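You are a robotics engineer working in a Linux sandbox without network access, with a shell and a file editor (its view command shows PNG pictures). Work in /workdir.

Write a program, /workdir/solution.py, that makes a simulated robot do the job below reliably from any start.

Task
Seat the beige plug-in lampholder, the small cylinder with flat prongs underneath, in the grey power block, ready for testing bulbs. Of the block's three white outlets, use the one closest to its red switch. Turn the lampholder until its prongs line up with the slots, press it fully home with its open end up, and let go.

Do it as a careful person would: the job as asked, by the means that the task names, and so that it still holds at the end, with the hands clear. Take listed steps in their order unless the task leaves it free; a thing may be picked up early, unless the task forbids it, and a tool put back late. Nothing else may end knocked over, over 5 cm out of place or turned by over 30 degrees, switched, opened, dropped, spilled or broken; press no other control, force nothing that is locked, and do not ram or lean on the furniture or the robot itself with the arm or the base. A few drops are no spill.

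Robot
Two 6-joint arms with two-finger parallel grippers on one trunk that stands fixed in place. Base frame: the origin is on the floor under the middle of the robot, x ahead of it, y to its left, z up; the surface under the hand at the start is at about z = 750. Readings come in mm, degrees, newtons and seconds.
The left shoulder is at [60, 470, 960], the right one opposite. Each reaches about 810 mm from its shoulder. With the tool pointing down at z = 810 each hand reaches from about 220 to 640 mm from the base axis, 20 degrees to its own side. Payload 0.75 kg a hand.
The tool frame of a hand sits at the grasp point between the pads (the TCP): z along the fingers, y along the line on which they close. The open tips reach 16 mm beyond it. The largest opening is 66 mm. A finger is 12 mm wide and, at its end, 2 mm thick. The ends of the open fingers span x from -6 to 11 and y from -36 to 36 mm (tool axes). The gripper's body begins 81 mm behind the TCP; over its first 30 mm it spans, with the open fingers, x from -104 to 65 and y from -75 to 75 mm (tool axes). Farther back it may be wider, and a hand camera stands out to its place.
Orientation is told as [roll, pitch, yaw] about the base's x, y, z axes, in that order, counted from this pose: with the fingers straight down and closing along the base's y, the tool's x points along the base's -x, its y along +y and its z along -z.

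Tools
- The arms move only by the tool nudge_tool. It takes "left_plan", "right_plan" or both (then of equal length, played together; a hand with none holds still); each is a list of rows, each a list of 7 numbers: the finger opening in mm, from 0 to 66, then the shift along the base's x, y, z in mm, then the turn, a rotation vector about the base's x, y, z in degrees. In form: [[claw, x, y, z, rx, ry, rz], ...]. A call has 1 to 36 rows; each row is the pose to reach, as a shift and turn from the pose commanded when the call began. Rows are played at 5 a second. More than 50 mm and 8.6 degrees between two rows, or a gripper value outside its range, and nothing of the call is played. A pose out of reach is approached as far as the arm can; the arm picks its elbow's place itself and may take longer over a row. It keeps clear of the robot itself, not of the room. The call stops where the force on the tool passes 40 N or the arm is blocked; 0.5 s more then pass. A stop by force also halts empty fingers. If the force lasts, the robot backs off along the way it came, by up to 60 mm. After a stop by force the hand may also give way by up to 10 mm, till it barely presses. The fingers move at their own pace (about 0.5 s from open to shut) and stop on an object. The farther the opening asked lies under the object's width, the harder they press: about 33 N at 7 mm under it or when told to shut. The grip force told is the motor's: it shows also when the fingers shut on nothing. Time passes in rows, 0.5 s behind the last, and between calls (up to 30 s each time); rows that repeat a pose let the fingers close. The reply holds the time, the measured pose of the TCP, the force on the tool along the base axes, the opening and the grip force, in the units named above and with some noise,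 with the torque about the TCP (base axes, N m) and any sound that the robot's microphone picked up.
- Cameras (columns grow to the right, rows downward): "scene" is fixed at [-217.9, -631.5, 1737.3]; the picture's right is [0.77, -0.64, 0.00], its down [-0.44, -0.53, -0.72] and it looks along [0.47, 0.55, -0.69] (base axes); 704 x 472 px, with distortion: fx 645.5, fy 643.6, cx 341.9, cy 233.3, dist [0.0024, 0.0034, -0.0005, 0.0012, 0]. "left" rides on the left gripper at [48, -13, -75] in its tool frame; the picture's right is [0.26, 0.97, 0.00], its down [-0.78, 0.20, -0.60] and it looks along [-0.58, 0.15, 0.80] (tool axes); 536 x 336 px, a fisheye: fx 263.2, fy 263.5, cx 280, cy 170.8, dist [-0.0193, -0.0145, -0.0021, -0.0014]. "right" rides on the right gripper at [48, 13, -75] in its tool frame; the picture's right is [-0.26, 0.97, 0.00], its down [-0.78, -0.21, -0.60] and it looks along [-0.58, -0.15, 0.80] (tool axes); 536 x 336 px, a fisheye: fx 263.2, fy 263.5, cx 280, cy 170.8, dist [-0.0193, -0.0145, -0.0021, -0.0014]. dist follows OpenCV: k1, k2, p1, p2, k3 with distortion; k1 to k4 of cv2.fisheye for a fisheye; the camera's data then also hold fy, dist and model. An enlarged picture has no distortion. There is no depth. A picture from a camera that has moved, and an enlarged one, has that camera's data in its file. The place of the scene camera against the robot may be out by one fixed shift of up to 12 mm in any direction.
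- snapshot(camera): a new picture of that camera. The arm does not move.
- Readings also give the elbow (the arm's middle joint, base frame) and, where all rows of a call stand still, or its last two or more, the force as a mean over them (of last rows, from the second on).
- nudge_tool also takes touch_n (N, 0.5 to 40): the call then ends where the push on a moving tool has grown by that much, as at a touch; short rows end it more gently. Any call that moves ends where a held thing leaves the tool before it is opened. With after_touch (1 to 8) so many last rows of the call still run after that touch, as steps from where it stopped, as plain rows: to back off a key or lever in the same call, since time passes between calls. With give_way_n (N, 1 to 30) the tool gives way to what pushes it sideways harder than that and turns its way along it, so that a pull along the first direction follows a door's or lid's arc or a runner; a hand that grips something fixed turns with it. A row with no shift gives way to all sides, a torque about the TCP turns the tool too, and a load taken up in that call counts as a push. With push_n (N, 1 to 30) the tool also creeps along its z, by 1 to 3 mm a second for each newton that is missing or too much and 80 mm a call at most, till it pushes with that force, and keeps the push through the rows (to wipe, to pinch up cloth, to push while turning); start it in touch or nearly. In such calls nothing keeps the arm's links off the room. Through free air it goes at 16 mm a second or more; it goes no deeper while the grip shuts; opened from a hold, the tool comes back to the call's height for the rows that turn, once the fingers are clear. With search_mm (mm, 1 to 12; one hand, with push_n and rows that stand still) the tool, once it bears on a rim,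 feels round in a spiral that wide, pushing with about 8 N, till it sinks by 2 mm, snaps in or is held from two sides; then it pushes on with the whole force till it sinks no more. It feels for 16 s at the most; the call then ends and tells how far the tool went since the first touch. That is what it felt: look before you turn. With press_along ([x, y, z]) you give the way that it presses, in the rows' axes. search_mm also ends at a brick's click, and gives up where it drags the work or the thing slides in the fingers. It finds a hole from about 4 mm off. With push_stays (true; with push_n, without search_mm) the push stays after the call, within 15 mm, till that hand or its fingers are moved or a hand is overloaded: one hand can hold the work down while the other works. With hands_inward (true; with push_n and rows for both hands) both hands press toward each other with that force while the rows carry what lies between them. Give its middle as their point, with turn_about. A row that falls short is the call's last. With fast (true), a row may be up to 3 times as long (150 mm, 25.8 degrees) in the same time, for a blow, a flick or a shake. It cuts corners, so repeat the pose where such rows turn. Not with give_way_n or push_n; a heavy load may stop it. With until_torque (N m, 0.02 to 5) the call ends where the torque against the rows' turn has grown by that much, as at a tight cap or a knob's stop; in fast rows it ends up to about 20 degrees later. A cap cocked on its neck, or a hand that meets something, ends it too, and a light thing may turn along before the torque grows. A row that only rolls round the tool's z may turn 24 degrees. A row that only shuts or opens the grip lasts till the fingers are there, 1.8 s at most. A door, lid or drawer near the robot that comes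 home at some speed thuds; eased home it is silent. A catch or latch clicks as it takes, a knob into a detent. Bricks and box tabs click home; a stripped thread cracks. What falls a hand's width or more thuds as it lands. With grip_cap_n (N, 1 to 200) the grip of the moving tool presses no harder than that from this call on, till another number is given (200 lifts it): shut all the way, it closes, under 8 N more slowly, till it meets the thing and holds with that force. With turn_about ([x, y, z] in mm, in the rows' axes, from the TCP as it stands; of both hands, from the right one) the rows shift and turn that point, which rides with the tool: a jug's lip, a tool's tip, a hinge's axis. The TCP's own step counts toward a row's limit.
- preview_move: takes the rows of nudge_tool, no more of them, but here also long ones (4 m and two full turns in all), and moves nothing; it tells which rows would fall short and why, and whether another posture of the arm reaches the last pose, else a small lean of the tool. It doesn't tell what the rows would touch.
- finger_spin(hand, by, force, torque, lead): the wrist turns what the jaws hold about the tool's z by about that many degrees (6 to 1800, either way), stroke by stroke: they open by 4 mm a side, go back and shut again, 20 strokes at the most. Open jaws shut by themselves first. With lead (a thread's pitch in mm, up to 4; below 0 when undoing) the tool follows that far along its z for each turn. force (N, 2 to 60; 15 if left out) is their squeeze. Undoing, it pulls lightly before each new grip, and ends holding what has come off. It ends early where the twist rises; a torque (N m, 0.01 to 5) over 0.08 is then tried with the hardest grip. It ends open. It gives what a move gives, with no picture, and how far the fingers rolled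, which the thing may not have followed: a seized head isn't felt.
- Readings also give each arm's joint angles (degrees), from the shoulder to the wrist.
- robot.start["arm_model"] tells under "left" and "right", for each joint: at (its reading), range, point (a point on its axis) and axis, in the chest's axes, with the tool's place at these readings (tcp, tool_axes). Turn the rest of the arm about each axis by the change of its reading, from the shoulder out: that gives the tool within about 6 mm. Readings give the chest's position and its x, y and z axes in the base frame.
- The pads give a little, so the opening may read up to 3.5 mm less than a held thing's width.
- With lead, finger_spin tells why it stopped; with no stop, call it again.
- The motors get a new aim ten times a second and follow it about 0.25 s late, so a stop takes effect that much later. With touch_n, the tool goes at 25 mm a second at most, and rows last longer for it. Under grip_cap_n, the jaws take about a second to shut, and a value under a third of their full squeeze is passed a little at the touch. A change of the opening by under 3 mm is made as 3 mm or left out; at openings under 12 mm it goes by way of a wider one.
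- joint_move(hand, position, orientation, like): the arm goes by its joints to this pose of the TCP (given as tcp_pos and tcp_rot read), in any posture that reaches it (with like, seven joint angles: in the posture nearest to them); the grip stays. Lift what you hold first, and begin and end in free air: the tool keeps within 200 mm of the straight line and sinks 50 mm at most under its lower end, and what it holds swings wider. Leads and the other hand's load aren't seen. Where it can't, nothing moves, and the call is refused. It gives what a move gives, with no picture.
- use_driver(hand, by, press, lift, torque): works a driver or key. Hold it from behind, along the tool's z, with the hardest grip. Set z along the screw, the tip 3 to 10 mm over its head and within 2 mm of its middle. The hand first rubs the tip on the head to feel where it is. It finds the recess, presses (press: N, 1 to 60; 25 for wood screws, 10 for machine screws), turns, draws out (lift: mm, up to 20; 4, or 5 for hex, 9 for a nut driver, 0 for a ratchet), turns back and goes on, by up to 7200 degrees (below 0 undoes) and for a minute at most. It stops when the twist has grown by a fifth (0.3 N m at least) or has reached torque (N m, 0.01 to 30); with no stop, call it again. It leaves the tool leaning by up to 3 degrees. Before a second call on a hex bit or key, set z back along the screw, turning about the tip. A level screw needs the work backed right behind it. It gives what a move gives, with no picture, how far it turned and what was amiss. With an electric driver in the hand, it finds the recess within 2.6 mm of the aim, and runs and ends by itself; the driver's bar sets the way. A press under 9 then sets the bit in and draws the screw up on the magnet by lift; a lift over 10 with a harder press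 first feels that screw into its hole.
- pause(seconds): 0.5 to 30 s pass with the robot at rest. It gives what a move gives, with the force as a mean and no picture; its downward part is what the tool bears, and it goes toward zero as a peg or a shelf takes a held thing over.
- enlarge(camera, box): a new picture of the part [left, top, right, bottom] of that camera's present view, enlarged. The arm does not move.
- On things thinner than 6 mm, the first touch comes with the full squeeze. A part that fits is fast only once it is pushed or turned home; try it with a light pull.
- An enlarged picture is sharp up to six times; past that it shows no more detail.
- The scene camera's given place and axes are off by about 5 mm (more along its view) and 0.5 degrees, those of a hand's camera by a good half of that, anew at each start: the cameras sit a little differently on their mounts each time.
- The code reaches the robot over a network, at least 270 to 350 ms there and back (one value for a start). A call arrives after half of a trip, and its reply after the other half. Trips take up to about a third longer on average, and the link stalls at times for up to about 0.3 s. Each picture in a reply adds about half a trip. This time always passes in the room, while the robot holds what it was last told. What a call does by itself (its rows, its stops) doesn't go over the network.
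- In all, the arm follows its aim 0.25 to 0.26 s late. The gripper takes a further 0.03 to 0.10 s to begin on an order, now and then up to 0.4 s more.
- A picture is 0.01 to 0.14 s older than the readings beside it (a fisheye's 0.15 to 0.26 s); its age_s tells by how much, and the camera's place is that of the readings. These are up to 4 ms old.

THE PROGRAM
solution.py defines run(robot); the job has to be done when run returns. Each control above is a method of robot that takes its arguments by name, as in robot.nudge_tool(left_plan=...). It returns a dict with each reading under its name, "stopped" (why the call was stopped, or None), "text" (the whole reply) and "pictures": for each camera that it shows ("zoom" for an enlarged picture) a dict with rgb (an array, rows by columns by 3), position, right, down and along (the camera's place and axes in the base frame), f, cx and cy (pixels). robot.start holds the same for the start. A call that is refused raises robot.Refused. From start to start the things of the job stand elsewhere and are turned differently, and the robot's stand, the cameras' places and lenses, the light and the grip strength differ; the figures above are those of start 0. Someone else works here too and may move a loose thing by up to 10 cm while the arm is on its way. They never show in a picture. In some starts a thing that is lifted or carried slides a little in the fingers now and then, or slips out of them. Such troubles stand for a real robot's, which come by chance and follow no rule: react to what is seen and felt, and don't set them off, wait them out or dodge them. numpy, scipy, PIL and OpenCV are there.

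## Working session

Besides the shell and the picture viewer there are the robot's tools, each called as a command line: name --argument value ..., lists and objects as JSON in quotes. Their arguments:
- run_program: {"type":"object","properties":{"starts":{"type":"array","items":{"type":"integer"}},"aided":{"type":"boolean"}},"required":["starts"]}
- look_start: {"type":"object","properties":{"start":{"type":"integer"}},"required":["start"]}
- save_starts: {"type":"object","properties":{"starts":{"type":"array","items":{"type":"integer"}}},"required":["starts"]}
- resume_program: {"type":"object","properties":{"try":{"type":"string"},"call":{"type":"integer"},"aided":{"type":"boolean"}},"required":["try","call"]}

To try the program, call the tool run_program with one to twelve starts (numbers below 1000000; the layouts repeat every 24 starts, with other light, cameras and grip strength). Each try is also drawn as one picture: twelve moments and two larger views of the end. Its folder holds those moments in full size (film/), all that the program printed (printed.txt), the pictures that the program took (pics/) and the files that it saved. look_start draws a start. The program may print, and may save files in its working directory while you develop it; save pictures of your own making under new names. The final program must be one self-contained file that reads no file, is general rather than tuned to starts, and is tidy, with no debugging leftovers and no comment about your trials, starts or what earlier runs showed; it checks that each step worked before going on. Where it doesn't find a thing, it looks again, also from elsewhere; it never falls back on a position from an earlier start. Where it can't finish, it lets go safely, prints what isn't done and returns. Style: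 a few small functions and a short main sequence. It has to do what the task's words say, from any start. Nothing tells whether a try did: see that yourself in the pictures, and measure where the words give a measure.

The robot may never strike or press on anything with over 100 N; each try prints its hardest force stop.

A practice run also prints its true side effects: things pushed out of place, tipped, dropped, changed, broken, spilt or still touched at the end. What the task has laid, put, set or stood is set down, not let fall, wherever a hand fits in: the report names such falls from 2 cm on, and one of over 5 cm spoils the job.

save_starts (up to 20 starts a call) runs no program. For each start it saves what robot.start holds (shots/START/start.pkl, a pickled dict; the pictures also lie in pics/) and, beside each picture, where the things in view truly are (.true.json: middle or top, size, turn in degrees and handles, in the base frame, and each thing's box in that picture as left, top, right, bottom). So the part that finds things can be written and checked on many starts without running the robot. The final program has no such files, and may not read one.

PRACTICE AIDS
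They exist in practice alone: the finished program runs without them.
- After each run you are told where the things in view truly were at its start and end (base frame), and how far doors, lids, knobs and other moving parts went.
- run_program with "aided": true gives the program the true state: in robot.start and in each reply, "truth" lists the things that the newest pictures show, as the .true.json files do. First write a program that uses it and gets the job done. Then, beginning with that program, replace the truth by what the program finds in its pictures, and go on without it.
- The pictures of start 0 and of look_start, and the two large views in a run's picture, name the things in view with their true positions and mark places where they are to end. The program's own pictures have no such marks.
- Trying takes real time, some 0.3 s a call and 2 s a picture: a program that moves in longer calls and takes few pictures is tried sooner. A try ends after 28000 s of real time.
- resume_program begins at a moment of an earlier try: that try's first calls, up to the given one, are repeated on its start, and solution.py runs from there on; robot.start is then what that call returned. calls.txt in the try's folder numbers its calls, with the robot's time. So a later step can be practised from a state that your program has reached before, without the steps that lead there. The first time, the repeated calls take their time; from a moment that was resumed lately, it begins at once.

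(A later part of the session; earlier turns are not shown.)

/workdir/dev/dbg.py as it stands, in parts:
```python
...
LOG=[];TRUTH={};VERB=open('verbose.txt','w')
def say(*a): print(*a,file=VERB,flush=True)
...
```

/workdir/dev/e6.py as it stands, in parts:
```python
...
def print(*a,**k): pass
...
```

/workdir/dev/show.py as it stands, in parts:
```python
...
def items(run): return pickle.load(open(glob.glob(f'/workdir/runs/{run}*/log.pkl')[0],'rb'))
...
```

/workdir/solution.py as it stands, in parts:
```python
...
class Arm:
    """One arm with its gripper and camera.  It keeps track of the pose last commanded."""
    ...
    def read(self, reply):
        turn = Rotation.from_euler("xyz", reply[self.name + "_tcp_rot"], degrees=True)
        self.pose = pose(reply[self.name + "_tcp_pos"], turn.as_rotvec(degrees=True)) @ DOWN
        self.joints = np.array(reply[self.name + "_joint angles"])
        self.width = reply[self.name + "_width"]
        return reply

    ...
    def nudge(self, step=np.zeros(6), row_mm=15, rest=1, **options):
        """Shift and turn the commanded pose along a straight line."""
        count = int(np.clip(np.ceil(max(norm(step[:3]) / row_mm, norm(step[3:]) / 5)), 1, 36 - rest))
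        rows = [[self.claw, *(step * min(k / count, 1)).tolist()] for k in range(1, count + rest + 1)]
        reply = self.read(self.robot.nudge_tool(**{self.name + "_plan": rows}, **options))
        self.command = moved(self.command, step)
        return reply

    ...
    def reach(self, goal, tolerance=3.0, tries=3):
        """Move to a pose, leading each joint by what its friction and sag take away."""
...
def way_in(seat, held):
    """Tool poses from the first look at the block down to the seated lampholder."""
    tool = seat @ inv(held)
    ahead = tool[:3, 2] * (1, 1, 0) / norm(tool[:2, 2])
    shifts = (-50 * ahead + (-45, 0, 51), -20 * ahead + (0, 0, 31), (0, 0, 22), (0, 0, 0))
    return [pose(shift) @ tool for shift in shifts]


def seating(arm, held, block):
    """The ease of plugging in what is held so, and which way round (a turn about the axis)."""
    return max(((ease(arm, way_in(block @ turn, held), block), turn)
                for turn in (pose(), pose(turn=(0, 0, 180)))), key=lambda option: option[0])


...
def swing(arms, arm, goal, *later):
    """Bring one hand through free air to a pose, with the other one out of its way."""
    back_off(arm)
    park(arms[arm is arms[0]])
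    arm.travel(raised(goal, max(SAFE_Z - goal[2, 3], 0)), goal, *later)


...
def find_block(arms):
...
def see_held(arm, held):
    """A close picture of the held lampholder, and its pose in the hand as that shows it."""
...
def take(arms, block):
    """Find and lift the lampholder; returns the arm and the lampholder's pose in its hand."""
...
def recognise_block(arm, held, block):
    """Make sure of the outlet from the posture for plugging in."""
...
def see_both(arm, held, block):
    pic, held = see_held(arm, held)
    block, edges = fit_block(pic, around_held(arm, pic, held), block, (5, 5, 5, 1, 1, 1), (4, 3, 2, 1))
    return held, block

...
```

```bash
cd /workdir; cat src/c_lamp.py src/d_block.py
```

```text
# ---------------------------------------------------------------- seeing the lampholder

MIDDLE = (0, 0, HEIGHT / 2)
END_FOR_END = pose((0, 0, HEIGHT), (180, 0, 0))


def edge_colours(rgb):
    """Brightness and tints, scaled so that an edge in any of them counts alike."""
    red, yellow = tints(rgb)
    return np.dstack([np.log(rgb[..., 1] + 8), 2 * red, 4 * np.minimum(yellow, 0.25)])


def fit_body(pic, rgb, start, leeway, rough):
    """Fit the body's outline; returns its pose and the share of the outline that was found."""
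    def outline(T):
        return along(hull(pic, T, BODY))
    size = pic["f"] * RADIUS / norm(place(start, MIDDLE) - pic["position"])
    if rough:
        reaches = size * np.array([0.7, 0.6, 0.5, 0.35, 0.25, 0.15])
        start = fit_edges(pic, cv2.blur(beige(rgb), (7, 7)), outline, start, reaches, leeway)[0]
    T, found, visible = fit_edges(pic, edge_colours(rgb), outline, start, (10, 7, 5, 4, 4), leeway)
    return T, found / (visible + 20) * beige(rgb)[cover(pic, T, BODY)].sum() / (cover(pic, T, BODY).sum() + 1)


def fit_prongs(pic, rgb, T):
    """Turn the pose about its axis to where the prongs cover brass; returns it and that area (mm²)."""
    red, yellow = tints(rgb)
    on_body = cover(pic, T, BODY)
    brass = np.where(on_body, ramp(red + yellow, 0.4, 0.8), ramp(red + yellow, 0.05, 0.45)) - 0.5
    if place(inv(T), pic["position"])[2] > 0:
        brass[on_body] = 0
    turns = np.arange(0, 180, 2)
    scores = np.array([brass[cover(pic, T @ pose(turn=(0, 0, a)), *PRONGS)].sum() for a in turns])
    scores = sum(np.roll(scores, k) for k in (-1, 0, 1)) / 3
    pixel = norm(T[:3, 3] - pic["position"]) / pic["f"]
    return T @ pose(turn=(0, 0, turns[scores.argmax()])), 2 * scores.max() * pixel ** 2


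def fit_whole(pic, rgb, start):
    """Refine a pose on the outlines of body and prongs together."""
    def outline(T):
        parts = [along(hull(pic, T, BODY))]
        if place(inv(T), pic["position"])[2] > HEIGHT + 5:
            parts.append(along(MOUTH, 1.5))
        for prong, other in (PRONGS, PRONGS[::-1]):
            points, directions = along(hull(pic, T, prong), 0.3)
            free = sample(cover(pic, T, BODY, other, grow=3).astype(np.float32), project(pic, place(T, points))[None])[0] == 0
            parts.append((points[free], directions[free]))
        return map(np.vstack, zip(*parts))
    return fit_edges(pic, edge_colours(rgb), outline, start, (5, 4, 3, 3), (3, 3, 3, 4, 4, 4))[0]


def ray(pic, pixel):
    """Unit vector through a pixel of an enlarged picture."""
    d = ((pixel[0] - pic["cx"]) * np.asarray(pic["right"]) + (pixel[1] - pic["cy"]) * np.asarray(pic["down"])
         + pic["f"] * np.asarray(pic["along"]))
    return d / norm(d)


def see_resting(pic, cast, near):
    """Pose of the lampholder standing or lying near a point, with how well body and prongs fit."""
    rgb = balanced(pic, cast, 1.2)
    distance = norm(near - pic["position"])
    blob = cv2.GaussianBlur(pale_beige(rgb), (0, 0), 0.5 * pic["f"] * RADIUS / distance, borderType=cv2.BORDER_CONSTANT)
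    centre = pic["position"] + distance * ray(pic, cv2.minMaxLoc(blob)[3])
    turns = [(0, 0, 0)] + [90 * d for d in ring(1, count=12)[:6]]
    fits = [fit_body(pic, rgb, pose(centre, t) @ pose(np.negative(MIDDLE)), (60, 60, 60, 3, 3, 20), True)
            for t in turns]
    T, quality = max(fits, key=lambda fit: fit[1])
    ends = [T] if T[2, 2] > 0.7 else [T, T @ END_FOR_END]
    T, prongs = max((fit_prongs(pic, rgb, end) for end in ends), key=lambda fit: fit[1])
    return T, quality, prongs


# ---------------------------------------------------------------- seeing the block

def grid(half, step, middle=(0, 0)):
    """Points of a level square; columns run along x, rows along y."""
    marks = np.arange(-half, half + 1, step, dtype=np.float32)
    x, y = np.meshgrid(marks + middle[0], marks + middle[1])
    return np.dstack([x, y, 0 * x])


def contrast(brightness):
    """How much brighter each place is than its surroundings; 0 where it is unknown (NaN)."""
    known = np.isfinite(brightness).astype(np.float32)
    values = np.nan_to_num(brightness)
    around = cv2.blur(values, (13, 13)) / (cv2.blur(known, (13, 13)) + 1e-6)
    return np.clip((values - around) / 0.2, -1, 1) * known


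def block_pattern():
    """The block's top from above, 2 mm a pixel: white outlets, red switch, yellow button."""
    x, y, _ = np.moveaxis(grid(126, 2)[:, 50:-50], 2, 0)
    plates = sum((abs(x) < 18) & (abs(y - middle) < 18) for middle in OUTLETS_Y).astype(np.float32)
    red = (abs(x - SWITCH[0]) < 10) & (abs(y - SWITCH[1]) < 15)
    yellow = (abs(x - RESET[0]) < 8) & (abs(y - RESET[1]) < 8)
    return np.dstack([contrast(plates), 3 * red, 8 * yellow]).astype(np.float32)


def block_marks(rgb):
    red, yellow = tints(rgb)
    return np.dstack([ramp(red - yellow, 0.2, 0.5), ramp(yellow - red, 0.15, 0.4)])


def match_block(pic, rgb, frames, reach):
    """A few distinct block poses, within reach (mm) of these frames, that suit its pattern best."""
    brightness, marks, pattern = np.log(rgb[..., 1] + 8), block_marks(rgb), block_pattern()
    points = grid(reach + 126, 2)[:, 50:-50]
    matches = []
    for frame in frames:
        face, above = (project(pic, place(frame, points + (0, 0, z))) for z in (0, 5))
        view = np.dstack([contrast(sample(brightness, face)), np.nan_to_num(sample(marks, above))])
        _, score, _, spot = cv2.minMaxLoc(cv2.matchTemplate(view, pattern, cv2.TM_CCORR))
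        matches.append((score, frame @ pose((2 * spot[0] - reach, 2 * spot[1] - reach, 0))))
    distinct = []
    for _, T in sorted(matches, key=lambda match: -match[0]):
        if all(norm(project(pic, T[:3, 3]) - project(pic, other[:3, 3])) > 6 for other in distinct):
            distinct.append(T)
    return distinct[:5]


def fit_block(pic, rgb, start, leeway, reaches_mm):
    """Fit the outlets' edges; returns the pose and the length of edge (mm) that was found."""
    def outline(polygons):
        parts = [along(polygon + (0, y, 0)) for y in OUTLETS_Y for polygon in polygons]
        return lambda T: map(np.vstack, zip(*parts))
    brightness = np.log(rgb[..., 1] + 8)
    scale = pic["f"] / norm(start[:3, 3] - pic["position"])
    T = fit_edges(pic, brightness, outline([PLATE]), start, scale * np.array(reaches_mm), leeway)[0]
    return fit_edges(pic, brightness, outline([PLATE] + [hole[::-1] for hole in HOLES]), T, (5, 4, 3, 3), leeway)[:2]


def see_block(pic, rgb, frames, reach):
    """The block's pose, or None.  The red switch, or the yellow button before it, must show in its place."""
    marks, best = block_marks(rgb), (0, None)
    for start in match_block(pic, rgb, frames, reach):
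        T, edges = fit_block(pic, rgb, start, (30, 30, 30, 4, 4, 6), (8, 6, 4, 3, 2))
        shown = sum(np.nan_to_num(sample(marks, project(pic, place(T, grid(5, 1) + spot))))[..., k].mean() > 0.4
                    for k, spot in enumerate((SWITCH, RESET)))
        if shown and edges + 150 * shown > max(best[0], 380):
            best = edges + 150 * shown, T
    return best[1]
```

```bash
cd /workdir; cat src/e_arm.py src/f_plan.py
```

```text
# ---------------------------------------------------------------- arms

OPEN, SHUT = 66.0, 0.0
# How far (degrees) each joint's aim has to lead it, turning backward and forward.
LEADS = np.array([(-0.2, -2.4, 0, -0.75, -0.25, -0.3, -0.3), (0.2, -0.2, 0, 0.15, 0.3, 0.2, 0.3)])


class Setback(Exception):
    """A step did not work out; the lampholder has to be found and taken anew."""


class Arm:
    """One arm with its gripper and camera.  It keeps track of the pose last commanded."""

    def __init__(self, robot, name):
        self.robot, self.name, self.side = robot, name, 1 if name == "left" else -1
        model = robot.start["arm_model"][name]
        _, shoulder, _, elbow, _, wrist, _ = np.array(model["point"])
        self.shoulder = shoulder + robot.start["chest position"]
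        self.links = norm(elbow - shoulder), norm(wrist - elbow), norm(model["tcp"] - wrist)
        self.bend = np.degrees(np.arccos((elbow - shoulder)[2] / self.links[0])) - model["at"][1]
        self.sign = np.sign(model["axis"][0][2])
        self.limits = np.array(model["range"], float)
        self.read(robot.start)
        self.command, self.claw, self.leads = self.pose, OPEN, LEADS.copy()
        first = robot.start["pictures"][name]
        self.cast = colour_cast(first)
        self.lens = {key: first[key] for key in ("f", "fy", "cx", "cy", "dist", "model")}
        self.mount = inv(self.pose) @ camera_pose(first)
        self.picture_size = np.array(first["rgb"].shape[1::-1])

    def read(self, reply):
        turn = Rotation.from_euler("xyz", reply[self.name + "_tcp_rot"], degrees=True)
        self.pose = pose(reply[self.name + "_tcp_pos"], turn.as_rotvec(degrees=True)) @ DOWN
        self.joints = np.array(reply[self.name + "_joint angles"])
        self.width = reply[self.name + "_width"]
        return reply

    def tool_pose(self, q):
        upper, fore, hand = self.links
        return (pose(self.shoulder, (0, 0, self.sign * q[0])) @ pose(turn=(0, q[1] + self.bend, 0))
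                @ pose((0, 0, upper), (0, q[3] - self.bend - 90, 0)) @ pose((fore, 0, 0), (self.sign * q[4], 0, 0))
                @ pose(turn=(0, q[5], 0)) @ pose((hand, 0, 0), (self.sign * q[6], 0, 0)) @ pose(turn=(0, 90, 0)))

    def postures(self, T):
        """Both sets of joint angles for a tool pose, each with its margin (degrees) to trouble."""
        upper, fore, hand = self.links
        wrist = T[:3, 3] - hand * T[:3, 2] - self.shoulder
        span = min(norm(wrist), upper + fore - 0.1)
        swing = np.degrees(np.arctan2(wrist[1], wrist[0]))
        rise = np.arcsin(wrist[2] / norm(wrist)) + np.arccos((upper ** 2 + span ** 2 - fore ** 2) / (2 * upper * span))
        lift = 90 - np.degrees(rise) - self.bend
        elbow = 180 - np.degrees(np.arccos((upper ** 2 + fore ** 2 - span ** 2) / (2 * upper * fore))) + self.bend
        forearm = pose(turn=(0, 0, swing)) @ pose(turn=(0, lift + elbow - 90, 0))
        m = (forearm.T @ T @ pose(turn=(0, -90, 0)))[:3, :3]
        result = []
        for flip in (1, -1):
            roll, pitch, spin = np.degrees([np.arctan2(flip * m[1, 0], -flip * m[2, 0]), flip * np.arccos(m[0, 0]),
                                            np.arctan2(flip * m[0, 1], flip * m[0, 2])])
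            q = np.array([self.sign * swing, lift, 0, elbow, self.sign * roll, pitch, self.sign * spin])
            room = np.delete(np.minimum(q - self.limits[:, 0], self.limits[:, 1] - q), 2).min()
            result.append((q, min(room - 4, abs(pitch) - 8, (upper + fore - norm(wrist)) / 2 - 4)))
        return result

    def margin(self, *poses):
        """Margin of the better wrist posture along these tool poses."""
        return np.min([[margin for _, margin in self.postures(T)] for T in poses], 0).max()

    def travel(self, goal, *later):
        """Swing to a pose by the joints, in a posture that also suits the later poses."""
        margins = np.min([[margin for _, margin in self.postures(T)] for T in (goal, *later)], 0)
        costs = [(abs(q - self.joints).max() - 20 * min(margin, 15), q)
                 for (q, _), margin in zip(self.postures(goal), margins)]
        angles = Rotation.from_matrix((goal @ DOWN)[:3, :3]).as_euler("xyz", degrees=True)
        self.read(self.robot.joint_move(hand=self.name, position=goal[:3, 3].tolist(), orientation=angles.tolist(),
                                        like=min(costs, key=lambda cost: cost[0])[1].tolist()))
        self.command = goal

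    def nudge(self, step=np.zeros(6), row_mm=15, rest=1, **options):
        """Shift and turn the commanded pose along a straight line."""
        count = int(np.clip(np.ceil(max(norm(step[:3]) / row_mm, norm(step[3:]) / 5)), 1, 36 - rest))
        rows = [[self.claw, *(step * min(k / count, 1)).tolist()] for k in range(1, count + rest + 1)]
        reply = self.read(self.robot.nudge_tool(**{self.name + "_plan": rows}, **options))
        self.command = moved(self.command, step)
        return reply

    def angles(self, T):
        return min((q for q, _ in self.postures(T)), key=lambda q: norm(q - self.joints))

    def reach(self, goal, tolerance=3.0, tries=3):
        """Move to a pose, leading each joint by what its friction and sag take away."""
        for _ in range(tries):
            error = difference(self.pose, goal)
            if max(norm(error[:3]), norm(error[3:])) < tolerance:
                break
            before, wanted = self.angles(self.pose), self.angles(goal)
            ways = (wanted > before).astype(int), np.arange(7)
            lead = np.where(abs(wanted - before) > 0.12, self.leads[ways], self.angles(self.command) - before)
            stopped = self.nudge(difference(self.command, self.tool_pose(wanted + lead)))["stopped"]
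            if stopped:
                raise Setback(stopped)
            after = self.angles(self.pose)
            short = np.clip(wanted + lead - after - self.leads[ways], -0.6, 0.6)
            self.leads[ways] += 0.4 * short * (abs(wanted - before) > 0.12)

    def view(self):
        """The camera's present place and lens, for working out where things will show."""
        T = self.pose @ self.mount
        return dict(self.lens, right=T[:3, 0], down=T[:3, 1], along=T[:3, 2], position=T[:3, 3])

    def snapshot(self):
        return self.robot.snapshot(camera=self.name)["pictures"][self.name]

    def enlarge(self, point, half_mm):
        """An enlarged picture of what lies within half_mm of a point."""
        view = self.view()
        half = int(np.clip(view["f"] * half_mm / norm(point - view["position"]), 45, self.picture_size.min() // 2))
        middle = np.clip(project(view, point), half, self.picture_size - half).astype(int)
        box = np.r_[middle - half, middle + half].tolist()
        return self.robot.enlarge(camera=self.name, box=box)["pictures"]["zoom"]


def camera_pose(pic):
    T = pose(pic["position"])
    T[:3, :3] = np.transpose([pic["right"], pic["down"], pic["along"]])
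    return T


# ---------------------------------------------------------------- choosing the grasp

GRIP_HEIGHT, GRIP_SHORT = 28.0, 4.0     # the TCP lies this far up the body and short of its axis
APPROACH = ((85, 55), (50, 22), (22, 8), (0, 0))    # mm back from the grasp and up along the body
FINGERTIPS = corners((-6, -30, 16), (11, 30, 16))
GRIPPER = np.vstack([corners((-25, -50, -55), (36, 50, -50)), corners((-30, -70, -111), (30, 70, -75)),
                     corners((65, -22, -92), (65, 22, -72)), corners((-104, -24, -120), (-104, 24, -81)),
                     corners((-40, -40, -200), (40, 40, -200))])
STAND = np.array([(-500, -1000, 0), (185, 1000, TABLE_Z + 85)])
BLOCK = np.array([[(-31, -200, -40), (31, 135, 0)], [(-18, -190, 0), (18, -30, 12)]])


def raised(T, height):
    return pose((0, 0, height)) @ T


def box_distance(points, box):
    outside = np.maximum(box[0] - points, points - box[1])
    return (norm(np.maximum(outside, 0), axis=1) + np.minimum(outside.max(1), 0)).min()


def clearance(tool, block):
    """Room (mm) that the gripper has to spare toward table, block and the robot's stand."""
    body, tips = place(tool, GRIPPER), place(tool, FINGERTIPS)
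    return min(body[:, 2].min() - TABLE_Z - 12, tips[:, 2].min() - TABLE_Z + 8,
               box_distance(np.vstack([body, tips]), STAND) - 8,
               *(box_distance(place(inv(block), body), box) for box in BLOCK),
               *(box_distance(place(inv(block), tips), box) + 8 for box in BLOCK))


def ease(arm, poses, block):
    """How comfortably an arm passes these tool poses; under 0 it can't."""
    room = min(clearance(T, block) for T in poses)
    return min(room, arm.margin(*poses)) if room > 0 else room


def way_in(seat, held):
    """Tool poses from the first look at the block down to the seated lampholder."""
    tool = seat @ inv(held)
    ahead = tool[:3, 2] * (1, 1, 0) / norm(tool[:2, 2])
    shifts = (-50 * ahead + (-45, 0, 51), -20 * ahead + (0, 0, 31), (0, 0, 22), (0, 0, 0))
    return [pose(shift) @ tool for shift in shifts]


def seating(arm, held, block):
    """The ease of plugging in what is held so, and which way round (a turn about the axis)."""
    return max(((ease(arm, way_in(block @ turn, held), block), turn)
                for turn in (pose(), pose(turn=(0, 0, 180)))), key=lambda option: option[0])


def choose_grasp(arms, lamp, block, prongs_seen):
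    """An arm and its way to the grasp (in the lampholder's frame), if possible one fit for plugging in."""
    options = []
    for end, azimuth, lean in itertools.product((pose(), END_FOR_END), range(0, 360, 5), (53, 47, 60, 70)):
        way = [end @ pose(turn=(0, 0, azimuth)) @ leaning((-GRIP_SHORT - back, 0, GRIP_HEIGHT + up), 0, lean)
               for back, up in APPROACH]
        if (lamp @ way[-1])[2, 2] > -0.3 or clearance(lamp @ way[-1], block) < 0:
            continue
        for arm in arms:
            take = ease(arm, [lamp @ T for T in way], block)
            if take > 0:
                seat = seating(arm, inv(way[-1]), block)[0] if prongs_seen else take
                merit = min(take, seat, 20) + 0.05 * (take + seat) + 100 if seat > 2 else min(take, 20)
                options.append((merit - 0.4 * abs(lean - 53), arm, way))
    if not options:
        raise Setback("no arm can reach the lampholder")
    return max(options, key=lambda option: option[0])[1:]
```

```bash
cd /workdir; cat src/g_task.py; cat dev/x1.py dev/dbg.py
```

```text
# ---------------------------------------------------------------- looking around

SAFE_Z = TABLE_Z + 165
WORK_AREA = grid(300, 2, (420, 0)) + (0, 0, TABLE_Z + 25)
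# Which arm looks from where: TCP x and y, azimuth and lean of the fingers.
LOOKOUTS = ((1, 330, -80, 15, -15), (0, 330, 110, -15, -15), (1, 280, -170, 30, -25), (0, 280, 190, -30, -25),
            (1, 400, -180, 40, -5), (0, 400, 180, -40, -5))


def back_off(arm):
    """Draw the hand back along its fingers and up into free air."""
    if arm.pose[2, 3] < SAFE_Z - 15:
        arm.nudge(np.r_[-30 * arm.pose[:3, 2] + (0, 0, 25), 0, 0, 0])
        arm.nudge(np.r_[0, 0, max(SAFE_Z - arm.pose[2, 3], 0), 0, 0, 0], row_mm=25)


def park(arm):
    home = leaning((350, 330 * arm.side, 1030), -20 * arm.side, 0)
    if norm(difference(arm.command, home)) > 1:
        back_off(arm)
        arm.travel(home)


def swing(arms, arm, goal, *later):
    """Bring one hand through free air to a pose, with the other one out of its way."""
    back_off(arm)
    park(arms[arm is arms[0]])
    arm.travel(raised(goal, max(SAFE_Z - goal[2, 3], 0)), goal, *later)


def lookouts(arms):
    """Yield an arm and its picture from one high viewpoint after another."""
    for index, x, y, azimuth, lean in LOOKOUTS:
        swing(arms, arms[index], leaning((x, y, 1010), azimuth, lean))
        yield arms[index], arms[index].snapshot()


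def level(T, height):
    """A pose as it must truly be if it rests on something level: axis upright or flat."""
    axis = T[:3, 2] * ((0, 0, 1) if T[2, 2] > 0.7 else (1, 1, 0))
    turn = Rotation.align_vectors([axis], [T[:3, 2]])[0].as_rotvec(degrees=True)
    return moved(T, np.r_[0, 0, height - T[2, 3], turn])


def resting(lamp):
    return level(lamp, TABLE_Z + (PRONG_LENGTH if lamp[2, 2] > 0.7 else RADIUS))


def find_block(arms):
    frames = [pose((480, 0, FACE_Z), (0, 0, turn)) for turn in range(0, 360, 6)]
    for arm, pic in lookouts(arms):
        block = see_block(pic, balanced(pic, arm.cast, 0.8), frames, 200)
        if block is not None:
            return level(block, FACE_Z)
    raise Setback("the power block is nowhere to be seen")


def beige_spots(pic, cast):
    """Places over the table that show a lampholder's worth of beige, the likeliest first."""
    score = cv2.blur(np.nan_to_num(sample(pale_beige(balanced(pic, cast, 1)), project(pic, WORK_AREA))), (15, 15))
    for _ in range(2):
        _, best, _, (column, row) = cv2.minMaxLoc(score)
        if best > 0.4:
            yield WORK_AREA[row, column]
        cv2.circle(score, (column, row), 30, 0, -1)


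def find_lampholder(arms):
    for arm, pic in lookouts(arms):
        for spot in beige_spots(pic, arm.cast):
            lamp, quality, prongs = see_resting(arm.enlarge(spot, 55), arm.cast, spot)
            if quality > 0.5:
                return resting(lamp), lamp[2, 2] < 0.7 and prongs > 10
    raise Setback("the lampholder is nowhere to be seen")


# ---------------------------------------------------------------- taking the lampholder

def look_again(arm, lamp, half_mm):
    """The lampholder as it shows now near its last pose."""
    middle = place(lamp, MIDDLE)
    seen, quality, prongs = see_resting(arm.enlarge(middle, half_mm), arm.cast, middle)
    if quality < 0.4:
        raise Setback("the lampholder is no longer where it was")
    return seen


def spin_between(a, b):
    """Turn (degrees, within +-90) about the axis of pose a that brings its prongs to those of pose b."""
    x, y, _ = a[:3, :3].T @ b[:3, 0]
    return (np.degrees(np.arctan2(y, x)) + 90) % 180 - 90


def close_in(arm, lamp, way):
    """Follow a way toward the lampholder, looking at each stop.

    Returns the last sight of it, and that pose without any turn about its axis."""
    for tool in way:
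        arm.reach(lamp @ tool)
        far = norm(tool[:2, 3]) > 70
        seen = look_again(arm, look_again(arm, lamp, 110) if far else lamp, 50)
        if seen[:3, 2] @ lamp[:3, 2] < 0.85 or not far and norm(seen[:3, 3] - lamp[:3, 3]) > 20:
            return seen, None
        turn = Rotation.align_vectors([seen[:3, 2]], [lamp[:3, 2]])[0].as_rotvec(degrees=True)
        lamp = moved(lamp, np.r_[seen[:3, 3] - lamp[:3, 3], turn])
    return seen, lamp


def see_held(arm, held):
    """A close picture of the held lampholder, and its pose in the hand as that shows it."""
    start = arm.pose @ held
    pic = arm.enlarge(start[:3, 3], 45)
    rgb = balanced(pic, arm.cast, 1.2)
    lamp, quality = max((fit_body(pic, rgb, start, (8, 8, 8, 10, 10, 10), rough) for rough in (False, True)),
                        key=lambda fit: fit[1])
    if quality < 0.3 or arm.width < 25:
        raise Setback("the lampholder is not in the hand")
    lamp = lamp @ pose(turn=(0, 0, spin_between(lamp, fit_prongs(pic, rgb, lamp)[0])))
    return pic, inv(arm.pose) @ fit_whole(pic, rgb, lamp)


def take(arms, block):
    """Find and lift the lampholder; returns the arm and the lampholder's pose in its hand."""
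    lamp, prongs_seen = find_lampholder(arms)
    for _ in range(4):
        arm, way = choose_grasp(arms, lamp, block, prongs_seen)
        swing(arms, arm, *(lamp @ tool for tool in way))
        seen, lamp = close_in(arm, lamp, way[:2])
        if lamp is not None and prongs_seen and abs(spin_between(lamp, seen)) < 15:
            seen, lamp = close_in(arm, lamp, way[2:])
            if lamp is not None:
                arm.reach(lamp @ way[-1], 2)
                held = inv(arm.pose) @ seen
                arm.claw = SHUT
                arm.nudge(rest=4)
                arm.nudge(np.r_[0, 0, 70.0, 0, 0, 0])
                return arm, see_held(arm, held)[1]
        lamp, prongs_seen = resting(seen), True
    raise Setback("the lampholder keeps eluding the hand")


# ---------------------------------------------------------------- plugging in

TIPS = pose((0, 0, -PRONG_LENGTH))


def around_held(arm, pic, held):
    """A picture with the held lampholder blanked out."""
    rgb = balanced(pic, arm.cast, 0.8)
    rgb[cover(pic, arm.pose @ held, BODY, *PRONGS, grow=4)] = np.nan
    return rgb


def recognise_block(arm, held, block):
    """Make sure of the outlet from the posture for plugging in."""
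    pic = arm.snapshot()
    rgb, eye = around_held(arm, pic, held), np.asarray(pic["position"])
    tilts = itertools.product(range(-6, 7, 3), range(-6, 7, 3), (-6, 0, 6))
    block = see_block(pic, rgb, [pose(eye, tilt) @ pose(-eye) @ block for tilt in tilts], 50)
    if block is None:
        raise Setback("the outlet is not where it was expected")
    return block


def see_both(arm, held, block):
    pic, held = see_held(arm, held)
    block, edges = fit_block(pic, around_held(arm, pic, held), block, (5, 5, 5, 1, 1, 1), (4, 3, 2, 1))
    return held, block

def run(robot):
    arms=[Arm(robot,h) for h in ('left','right')]
    block=find_block(arms)
    arm,held=take(arms,block)
    e,turn=seating(arm,held,block);say('seating',e)
    way=way_in(block@turn,held)
    swing(arms,arm,*way)
    arm.reach(way[0])
    pic,held=see_held(arm,held)
    block=recognise_block(arm,held,block)
    def rel():
        r=inv(block@turn)@arm.pose@held
        say('REL tips',place(r,(0,0,-16)),'rot',difference(pose(),r)[3:],'lag',arm.angles(arm.command)-arm.angles(arm.pose))
    arm.reach(way_in(block@turn,held)[1])
    held,block=see_both(arm,held,block);rel()
    for z in (26,20):
        arm.reach(block@turn@pose((0,0,z))@inv(held),1,1)
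        held,block=see_both(arm,held,block);rel()
    arm.nudge(rest=2,push_n=20,search_mm=4,press_along=[0,0,-1])
    held,block=see_both(arm,held,block);rel()


# ---- development only
import pickle, traceback
np.set_printoptions(suppress=True, precision=1, linewidth=200)
LOG=[];TRUTH={};VERB=open('verbose.txt','w')
def say(*a): print(*a,file=VERB,flush=True)
class Proxy:
    def __init__(s,r): s._r=r;s.start=r.start;s.Refused=r.Refused
    def __getattr__(s,n):
        f=getattr(s._r,n)
        def g(**k):
            o=f(**k)
            for t in o.get('truth') or []: TRUTH[t['name']]=t
            if 'time' in o:
                h=k.get('hand') or ('left' if 'left_plan' in k else 'right')
                last=k.get(h+'_plan',[None])[-1]
                say('   ',n[:5],h[0],o['time'],'step',None if last is None else np.round(last,1),{a:b for a,b in k.items() if 'plan' not in a and a not in('hand','like','orientation','position')} or '','->',o[h+'_tcp_pos'],o[h+'_tcp_rot'],'F',o[h+'_contact_force'],'w',o[h+'_width'],o['stopped'] or '')
                if 'push_n' in k or o['stopped']: say('      TEXT',o['text'][:600].replace('\n',' | '))
                LOG.append(('move',h,n,k,{a:b for a,b in o.items() if a not in('pictures',)}))
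            return o
        return g
def lamp_truth():
    t=TRUTH.get('plug-in lampholder');return t and (t['centre'],t['yaw'],t['tilt'])
def short(x):
    if isinstance(x,np.ndarray) and x.shape==(4,4): return f"[{x[:3,3]} z{np.round(x[:3,2]*100)} yaw{np.degrees(np.arctan2(x[1,1],x[0,1])):.0f}]"
    if isinstance(x,(tuple,list)): return ' '.join(short(y) for y in x)
    if isinstance(x,Arm): return x.name
    if isinstance(x,dict): return 'pic'
    if isinstance(x,(float,np.floating)): return f'{x:.2f}'
    return str(x)
def trace(name,keep=False):
    f=globals()[name]
    def g(*a,**k):
        try: r=f(*a,**k)
        except Setback as e: say(name,'SETBACK',e);raise
        say(name,short(r if name!='choose_grasp' else (r[0],a[1]@r[1][-1])),*(('truth',lamp_truth()) if keep else ()))
        if keep: LOG.append((name,[x for x in a if isinstance(x,(dict,tuple)) or isinstance(x,np.ndarray) and x.size<20],r,lamp_truth()))
        return r
    globals()[name]=g
for n in ['see_resting','see_held','fit_block']: trace(n,True)
for n in ['find_block','find_lampholder','choose_grasp','take']: trace(n)
_run=run
def run(robot):
    try: _run(Proxy(robot))
    except Exception: print(traceback.format_exc()[-700:]);say(traceback.format_exc())
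    finally: pickle.dump(LOG,open('log.pkl','wb'))
```

```bash
cd /workdir; ls runs | tail -12; cat runs/015_*/verbose.txt | tail -40 | cut -c1-420; cat dev/show.py dev/load.py
```

```text
009_start19
009_start4
009_start7
010_start16
011_start12
011_start16
011_start4
012_start16
013_start7
014_start7
015_start19
015_start7
    nudge r 21.8 step [66.   0.   0.  65.3  0.   0.   0. ]  -> [344.6, -94.9, 910.3] [3.7, -51.3, 86.3] F [-0.9, 1.0, -10.9] w 66.0 
    joint r 23.0 step None  -> [335.2, -107.4, 898.5] [2.4, -45.9, 82.7] F [13.3, 8.2, -7.1] w 66.0 
    nudge r 25.0 step [ 66.   -1.1   0.3 -65.8  -0.1  -0.3   0. ]  -> [335.1, -106.3, 849.8] [-0.1, -46.9, 84.4] F [3.0, 0.3, 6.1] w 66.0 
see_resting [[344.7 -18.9 769.8] z[  0.  -1. 100.] yaw-93] 0.78 26.02 truth ([335.0, -16.0, 778.0], 94.0, 0)
see_resting [[344.7 -18.  769.4] z[  1.   0. 100.] yaw90] 0.85 46.63 truth ([335.0, -16.0, 778.0], 94.0, 0)
    nudge r 28.5 step [ 66.    8.9  38.9 -24.9   0.4  -0.1   0. ]  -> [339.4, -71.3, 819.2] [0.5, -46.4, 83.9] F [-7.5, -10.3, 7.2] w 66.0 
see_resting [[344.  -17.3 768.7] z[  1.   0. 100.] yaw-91] 0.86 55.22 truth ([335.0, -16.0, 778.0], 94.0, 0)
    nudge r 30.9 step [ 66.    1.8  28.4 -14.7   0.4   0.    0.1]  -> [342.0, -43.0, 803.8] [0.4, -47.0, 84.1] F [-8.7, -10.1, 8.1] w 66.0 
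see_resting [[343.3 -17.3 768. ] z[  1.   2. 100.] yaw89] 0.78 40.61 truth ([335.0, -16.0, 778.0], 94.0, 0)
    nudge r 33.1 step [66.   0.7 22.1 -8.6 -1.2  0.3 -0.1]  -> [343.1, -20.5, 796.0] [0.7, -46.1, 83.9] F [-7.7, -12.8, 5.2] w 66.0 
see_resting [[342.2 -17.  768.4] z[  1.  -1. 100.] yaw90] 0.83 36.31 truth ([335.0, -16.0, 778.0], 94.0, 0)
    nudge r 36.0 step [0. 0. 0. 0. 0. 0. 0.]  -> [343.4, -20.5, 795.3] [0.7, -45.6, 83.9] F [-5.1, -7.2, 5.1] w 34.2 
    nudge r 38.0 step [ 0.  0.  0. 70.  0.  0.  0.]  -> [341.2, -24.8, 842.6] [2.1, -43.5, 82.8] F [0.4, -0.1, -10.1] w 34.2 
see_held pic [[16.8  2.8 21.2] z[-70.   1. -71.] yaw169] truth ([331.0, -22.0, 825.0], 95.0, 3)
take right [[16.8  2.8 21.2] z[-70.   1. -71.] yaw169]
seating 14.6007430029047
    nudge r 40.5 step [  0.   -1.5 -20.6  46.7   0.    0.    0. ]  -> [342.3, -37.3, 895.3] [1.4, -44.5, 83.5] F [9.4, 12.4, -7.1] w 34.2 
    nudge r 41.8 step [ 0.   0.   0.  19.7  0.   0.   0. ]  -> [340.2, -40.6, 910.6] [2.1, -43.9, 83.0] F [-0.6, 0.5, -10.1] w 34.2 
    joint r 43.1 step None  -> [477.6, -99.0, 907.5] [1.9, -44.1, 80.4] F [-14.7, -7.6, 0.2] w 34.2 
    nudge r 45.0 step [  0.    0.8  -1.2 -46.4   0.1  -0.3   0. ]  -> [480.5, -99.6, 865.9] [1.0, -44.4, 81.6] F [3.2, 2.3, 5.4] w 33.9 
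see_held pic [[17.2  3.2 22.1] z[-68.   3. -74.] yaw166] truth ([471.0, -97.0, 847.0], 95.0, 1)
fit_block [[546.8 -47.6 795.2] z[ -1.  -1. 100.] yaw87] 271 truth ([471.0, -97.0, 847.0], 95.0, 1)
    nudge r 48.6 step [ 0.  66.1 28.6 -9.2 -1.2  0.8 -4.8]  -> [544.3, -72.8, 851.2] [2.3, -42.8, 75.8] F [-14.3, -9.4, 3.6] w 33.9 
    nudge r 49.8 step [ 0.   1.5  2.3  2.5  0.6 -0.8  0.1]  -> [546.4, -71.5, 852.2] [1.7, -43.2, 76.3] F [-16.6, -10.2, 3.8] w 33.9 
see_held pic [[16.9  2.8 22.1] z[-66.   2. -75.] yaw166] truth ([537.0, -69.0, 833.0], 90.0, 1)
fit_block [[546.7 -44.2 795.5] z[  0.  -2. 100.] yaw88] 146 truth ([537.0, -69.0, 833.0], 90.0, 1)
REL tips [ -2.2 -23.   13.6] rot [ 0.5 -0.7 -0.3] lag [ 0.  -0.4  0.  -0.7  0.6  0.3 -0.3]
    nudge r 51.9 step [ 0.   0.9 22.8 -6.6 -1.1  1.3  0.6]  -> [548.6, -49.7, 846.2] [2.7, -42.1, 75.9] F [-21.5, -12.2, 2.8] w 33.9 
see_held pic [[17.6  2.9 22.3] z[-69.   1. -72.] yaw170] truth ([539.0, -48.0, 826.0], 91.0, 2)
fit_block [[545.8 -43.6 795.1] z[  0.  -2. 100.] yaw88] 188 truth ([539.0, -48.0, 826.0], 91.0, 2)
REL tips [-1.  -3.7  7. ] rot [-2.9  1.2 -3.2] lag [ 0.1 -0.1  0.  -1.2  0.1 -0.3  0.1]
    nudge r 53.7 step [ 0.   2.2 -0.  -2.3  3.  -1.6  3.2]  -> [549.5, -47.9, 844.3] [1.4, -45.2, 80.2] F [-20.4, -11.1, 3.1] w 33.9 
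see_held pic [[17.   2.7 22.8] z[-66.   2. -75.] yaw167] truth ([541.0, -45.0, 824.0], 94.0, 1)
fit_block [[546.  -43.9 795.1] z[  1.  -3. 100.] yaw88] 195 truth ([541.0, -45.0, 824.0], 94.0, 1)
REL tips [1.1 1.8 5.1] rot [ 2.  -1.1  2.6] lag [-0.1 -0.2  0.  -0.9  0.6 -0.1 -0.3]
    nudge r 72.7 step [0. 0. 0. 0. 0. 0. 0.] {'push_n': 20, 'search_mm': 4, 'press_along': [0, 0, -1]} -> [549.9, -43.0, 837.1] [-0.1, -47.7, 79.9] F [15.3, 6.7, 12.8] w 33.9 
      TEXT time: 72.7 | left_tcp_pos: [349.5, 329.9, 1023.4] | left_tcp_rot: [0.3, 1.2, -20.0] | left_contact_force: [2.2, -1.9, -1.3] | left_mean force: [2.15, -1.1, -0.36] | left_moment: [0.0, 0.01, -0.02] | left_width: 66.0 | left_grip_force: 0.1 | left_joint angles: [25.9, -5.8, 0.0, 103.7, -0.1, 83.3, 5.8] | left_elbow: [86.1, 457.2, 1264.1] | right_tcp_pos: [549.9, -43.0, 837.1] | right_tcp_rot: [-0.1, -47.7, 7
see_held pic [[16.9  3.  20.3] z[-71.   3. -70.] yaw166] truth ([540.0, -39.0, 819.0], 93.0, 3)
fit_block [[546.2 -44.8 795. ] z[  1.  -2. 100.] yaw88] 202 truth ([540.0, -39.0, 819.0], 93.0, 3)
REL tips [ 1.8  6.4 -0.2] rot [ 0.6 -2.7  1.2] lag [-0.5 -0.3  0.  -3.5 -4.6 -4.2  4.4]
import sys
exec(open('/workdir/dev/load.py').read())
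SH=[p+(0,y,0) for y in OUTLETS_Y for p in [PLATE]+HOLES]
def items(run): return pickle.load(open(glob.glob(f'/workdir/runs/{run}*/log.pkl')[0],'rb'))
def overlays(run,kinds,mount=None):
    out=[];L=items(run);cur=None
    for e in L:
        if e[0]=='move':
            o=e[4];h=e[1];cur=pose(o[h+'_tcp_pos'],Rotation.from_euler('xyz',o[h+'_tcp_rot'],degrees=True).as_rotvec(degrees=True))@DOWN
        if e[0] not in kinds: continue
        if e[0]=='see_held': pic=e[2][0];im=draw(pic,cur@e[2][1],[BODY]+PRONGS)
        if e[0]=='see_resting': pic=e[1][0];im=draw(pic,e[2][0],[BODY]+PRONGS)
        if e[0]=='fit_block': pic=e[1][0];im=draw(pic,e[2][0],SH,convex=False)
        out.append(np.ascontiguousarray(im[::-1,::-1]))
    return out
if __name__=='__main__':
    ims=overlays(sys.argv[1],sys.argv[2].split(','));print(len(ims))
    if len(sys.argv)>3: ims=[ims[int(i)] for i in sys.argv[3].split(',')]
    montage(ims,3 if len(ims)<=6 else 4,scale=1 if len(ims)<=6 else .7)
import pickle,glob,time
for f in sorted(glob.glob('/workdir/src/[a-f]_*.py')): exec(open(f).read())
np.set_printoptions(suppress=True,precision=2,linewidth=200)
def draw(pic,T,shapes,im=None,col=(0,255,0),convex=True,gain=1):
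    im=np.ascontiguousarray((pic['rgb']*float(gain)).clip(0,255).astype(np.uint8)) if im is None else im
    for s in shapes:
        p=project(pic,place(T,hull(pic,T,s) if convex else s)).clip(-1e4,1e4)
        cv2.polylines(im,[np.round(p*8).astype(np.int32)],True,col,1,cv2.LINE_AA,3)
    return im
def montage(ims,cols,out='/workdir/m.png',scale=1):
    h=max(i.shape[0] for i in ims);w=max(i.shape[1] for i in ims)
    ims=[np.pad(i,((0,h-i.shape[0]),(0,w-i.shape[1]),(0,0))) for i in ims]
    while len(ims)%cols: ims.append(np.zeros_like(ims[0]))
    m=np.vstack([np.hstack(ims[i:i+cols]) for i in range(0,len(ims),cols)])
    cv2.imwrite(out,cv2.resize(m[...,::-1],None,fx=scale,fy=scale,interpolation=cv2.INTER_AREA))
```

```bash
cd /workdir; python3 dev/show.py 015_start7 see_held,fit_block 5,6,7,8,9,10; python3 - <<'E'
import pickle
L=pickle.load(open('/workdir/runs/015_start7/log.pkl','rb'))
for e in L:
    if e[0]=='move' and 'push_n' in e[3]: print(e[4]['text'][-900:]); print(e[4].keys())
E
```

```text
12
time: 72.7
left_tcp_pos: [349.5, 329.9, 1023.4]
left_tcp_rot: [0.3, 1.2, -20.0]
left_contact_force: [2.2, -1.9, -1.3]
left_mean force: [2.15, -1.1, -0.36]
left_moment: [0.0, 0.01, -0.02]
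left_width: 66.0
left_grip_force: 0.1
left_joint angles: [25.9, -5.8, 0.0, 103.7, -0.1, 83.3, 5.8]
left_elbow: [86.1, 457.2, 1264.1]
right_tcp_pos: [549.9, -43.0, 837.1]
right_tcp_rot: [-0.1, -47.7, 79.9]
right_contact_force: [15.3, 6.7, 12.8]
right_mean force: [0.01, -0.5, 11.66]
right_moment: [-0.25, 0.25, 0.41]
right_width: 33.9
right_grip_force: 28.3
right_joint angles: [31.3, 51.4, 0.0, 64.1, -125.7, -43.0, 97.1]
right_elbow: [291.9, -329.2, 1100.9]
right joints allow a turn about the tool's z of: [70.0, -270.0]
the right tool went since the first touch: [-1.9, 2.7, -0.9]
chest position: [-0.5, 0.1, 959.9]
chest axes: [[1.0, 0.0, 0.0003], [0.0, 1.0, 0.0], [-0.0003, 0.0, 1.0]]
dict_keys(['stopped', 'text', 'time', 'left_tcp_pos', 'left_tcp_rot', 'left_contact_force', 'left_mean force', 'left_moment', 'left_width', 'left_grip_force', 'left_joint angles', 'left_elbow', 'right_tcp_pos', 'right_tcp_rot', 'right_contact_force', 'right_mean force', 'right_moment', 'right_width', 'right_grip_force', 'right_joint angles', 'right_elbow', "right joints allow a turn about the tool's z of", 'the right tool went since the first touch', 'chest position', 'chest axes', 'truth'])
```

View /workdir/m.png

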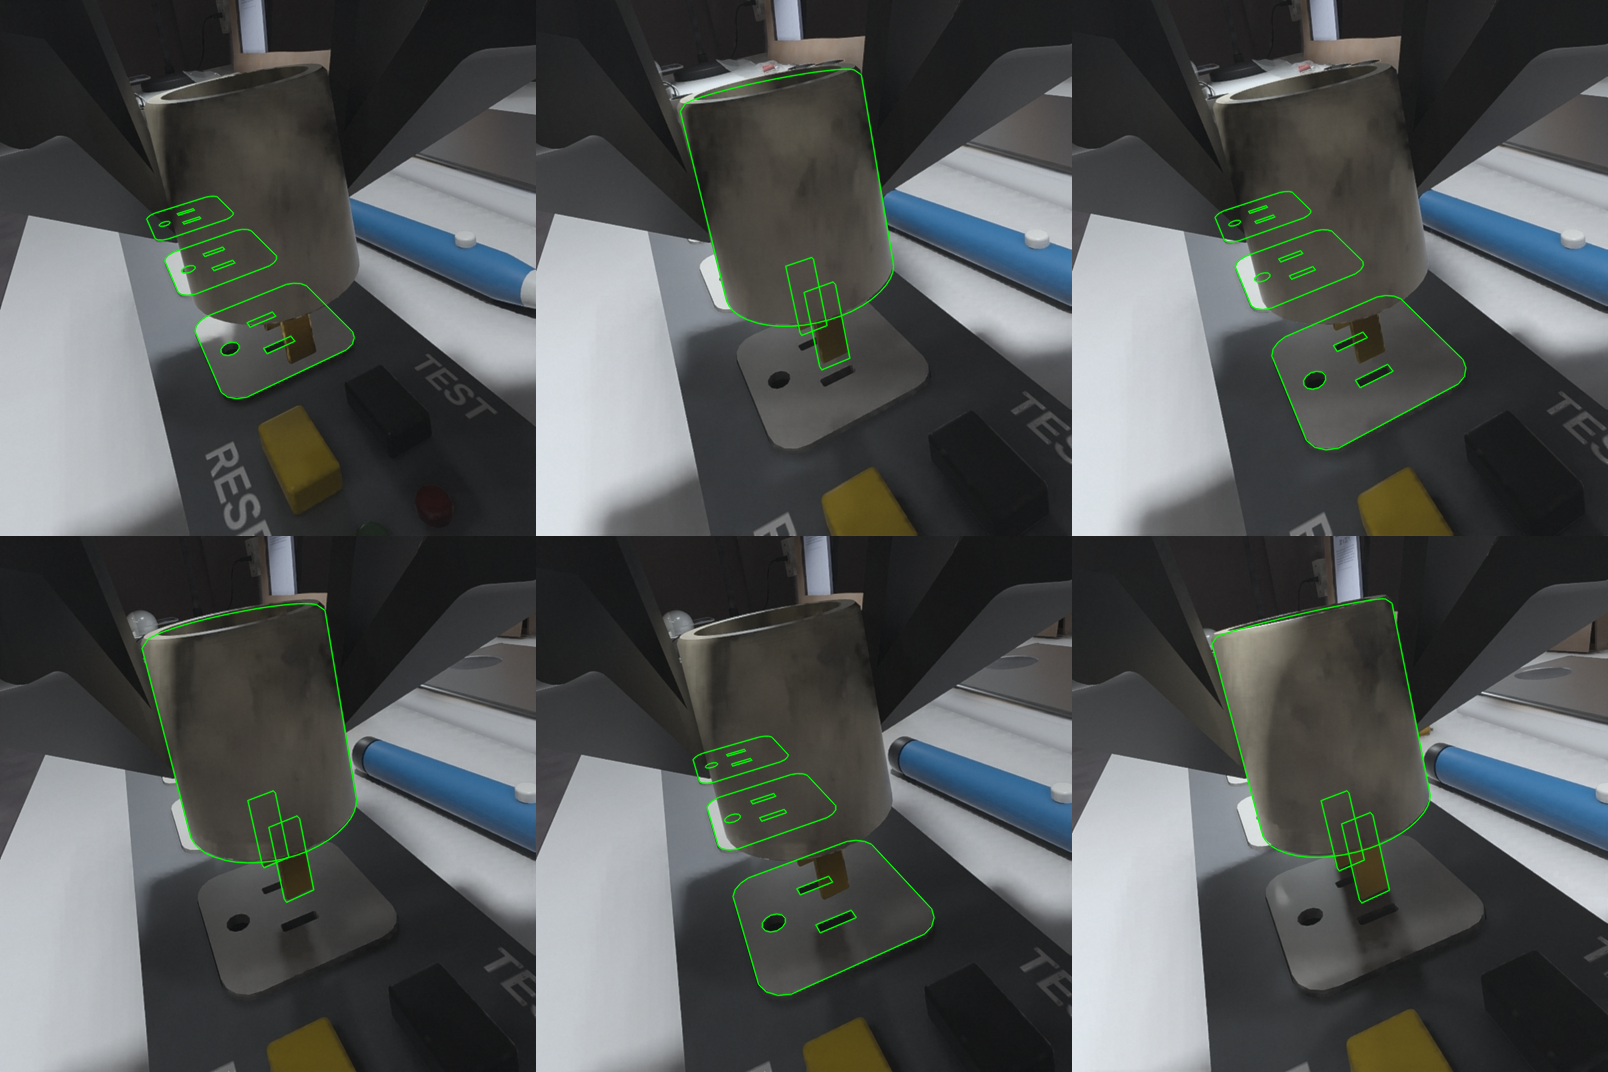

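```bash
cd /workdir; head -5 runs/015_start7/calls.txt | cut -c1-200; tail -4 runs/015_start7/calls.txt | cut -c1-200; ls runs/015_start7; cat dev/e7.py dev/e8.py; cat dev/lag.py
```

```text
1 1.5 s joint_move
2 3.2 s joint_move
3 3.5 s snapshot
4 5.9 s joint_move
5 6.3 s snapshot
39 53.7 s nudge_tool
40 54.1 s enlarge
41 72.7 s nudge_tool
42 73.0 s enlarge
calls.txt
film
film.png
log.pkl
pics
printed.txt
solution.py
verbose.txt
def run(robot):
    for i in range(12):
        o=robot.snapshot(camera='scene')
        t=truth(o,'plug-in lampholder');print(i,t['centre'],t['yaw'],t['tilt'],end='; ')
        if i>3: robot.pause(seconds=2)
    print(t)
def run(robot):
    A={h:Arm(robot,h) for h in ['left','right']}
    jmove(A['left'],[400,150,900],lean(-90,53),None)
    jmove(A['right'],[440,-40,880],lean(0,53),None)
    D=[snap(robot,'left')];D.append(zoom(robot,'left',project(D[0],[380,-40,900]),(130,130)));T=[(A['right'].last['right_tcp_pos'],A['right'].last['right_tcp_rot'])]
    jmove(A['right'],[380,-110,900],lean(90,53),None)
    D.append(snap(robot,'left'));D.append(zoom(robot,'left',project(D[2],[380,-130,920]),(100,100)));T.append((A['right'].last['right_tcp_pos'],A['right'].last['right_tcp_rot']))
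    pickle.dump((D,T),open('log.pkl','wb'))
exec(open('/workdir/dev/show.py').read().split('if __name__')[0])
import sys
class R: pass
def lags(run):
    r=R();r.start=pickle.load(open('/workdir/shots/7/start.pkl','rb'))
    A={h:Arm(r,h) for h in ('left','right')};prev={}
    for e in items(run):
        if e[0]!='move': continue
        _,h,n,k,o=e;a=A[h];a.read(o)
        if n=='joint_move': a.command=pose(k['position'],Rotation.from_euler('xyz',k['orientation'],degrees=True).as_rotvec(degrees=True))@DOWN
        elif n=='nudge_tool': a.command=moved(a.command,np.array(k[h+'_plan'][-1][1:]))
        near=lambda T:np.delete(min((q for q,_ in a.postures(T)),key=lambda q:abs(q-a.joints).sum()),2)
        qc,qm=near(a.command),near(a.pose)
        if h in prev: yield h,n,o['time'],qm,qm-prev[h][1],qc-prev[h][0],qc-qm,o
        prev[h]=qc,qm
if __name__=='__main__':
    np.set_printoptions(precision=1,formatter={'float':lambda x:f'{x:5.1f}' if abs(x)>9.9 else f'{x:5.2f}'})
    for h,n,t,q,dm,dc,lag,o in lags(sys.argv[1]): print(h[0],n[0],t,'dq',dm,'lag',lag)
```

```bash
cd /workdir; python3 - <<'E'
s=open('dev/dbg.py').read()
s=s.replace("            o=f(**k)\n","            CALLS[0]+=1\n            o=f(**k)\n")
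s=s.replace("LOG=[];TRUTH={}","CALLS=[0];LOG=[];TRUTH={}")
s=s.replace("if 'push_n' in k or o['stopped']: say('      TEXT',o['text'][:600].replace('\\n',' | '))","")
s=s.replace("_run=run","""def checkpoint(arms,**state):
    state['arms']=[{k:v for k,v in a.__dict__.items() if k!='robot'} for a in arms]
    pickle.dump(state,open(f'check{CALLS[0]}.pkl','wb'));print('checkpoint',CALLS[0])
def restore(robot):
    import base64
    best=None
    for blob in STATES:
        state=pickle.loads(base64.b64decode(blob));arms=[]
        for d in state.pop('arms'):
            a=Arm.__new__(Arm);a.__dict__.update(d);a.robot=robot;arms.append(a)
        best=arms,state
    return best
_run=run""")
open('dev/dbg.py','w').write(s)
E
cat > mk.sh <<'E'
#!/bin/bash
# mk.sh experiment.py [checkpoint.pkl]
cd /workdir; cat src/*.py $1 dev/dbg.py > solution.py
if [ -n "$2" ]; then echo "STATES=['$(base64 -w0 $2)']" >> solution.py; fi
python3 -c "import ast;ast.parse(open('solution.py').read())"
E
cat > dev/x2.py <<'E'

def run(robot):
    arms=[Arm(robot,h) for h in ('left','right')]
    block=find_block(arms)
    arm,held=take(arms,block)
    e,turn=seating(arm,held,block);say('seating',e)
    way=way_in(block@turn,held)
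    swing(arms,arm,*way)
    arm.reach(way[0])
    pic,held=see_held(arm,held)
    block=recognise_block(arm,held,block)
    arm.reach(way_in(block@turn,held)[1])
    held,block=see_both(arm,held,block)
    arm.nudge()
    checkpoint(arms,index=arms.index(arm),held=held,block=block,turn=turn)
    print(arm.name,arm.joints)
E
./mk.sh dev/x2.py
```

```text
(no output)
```

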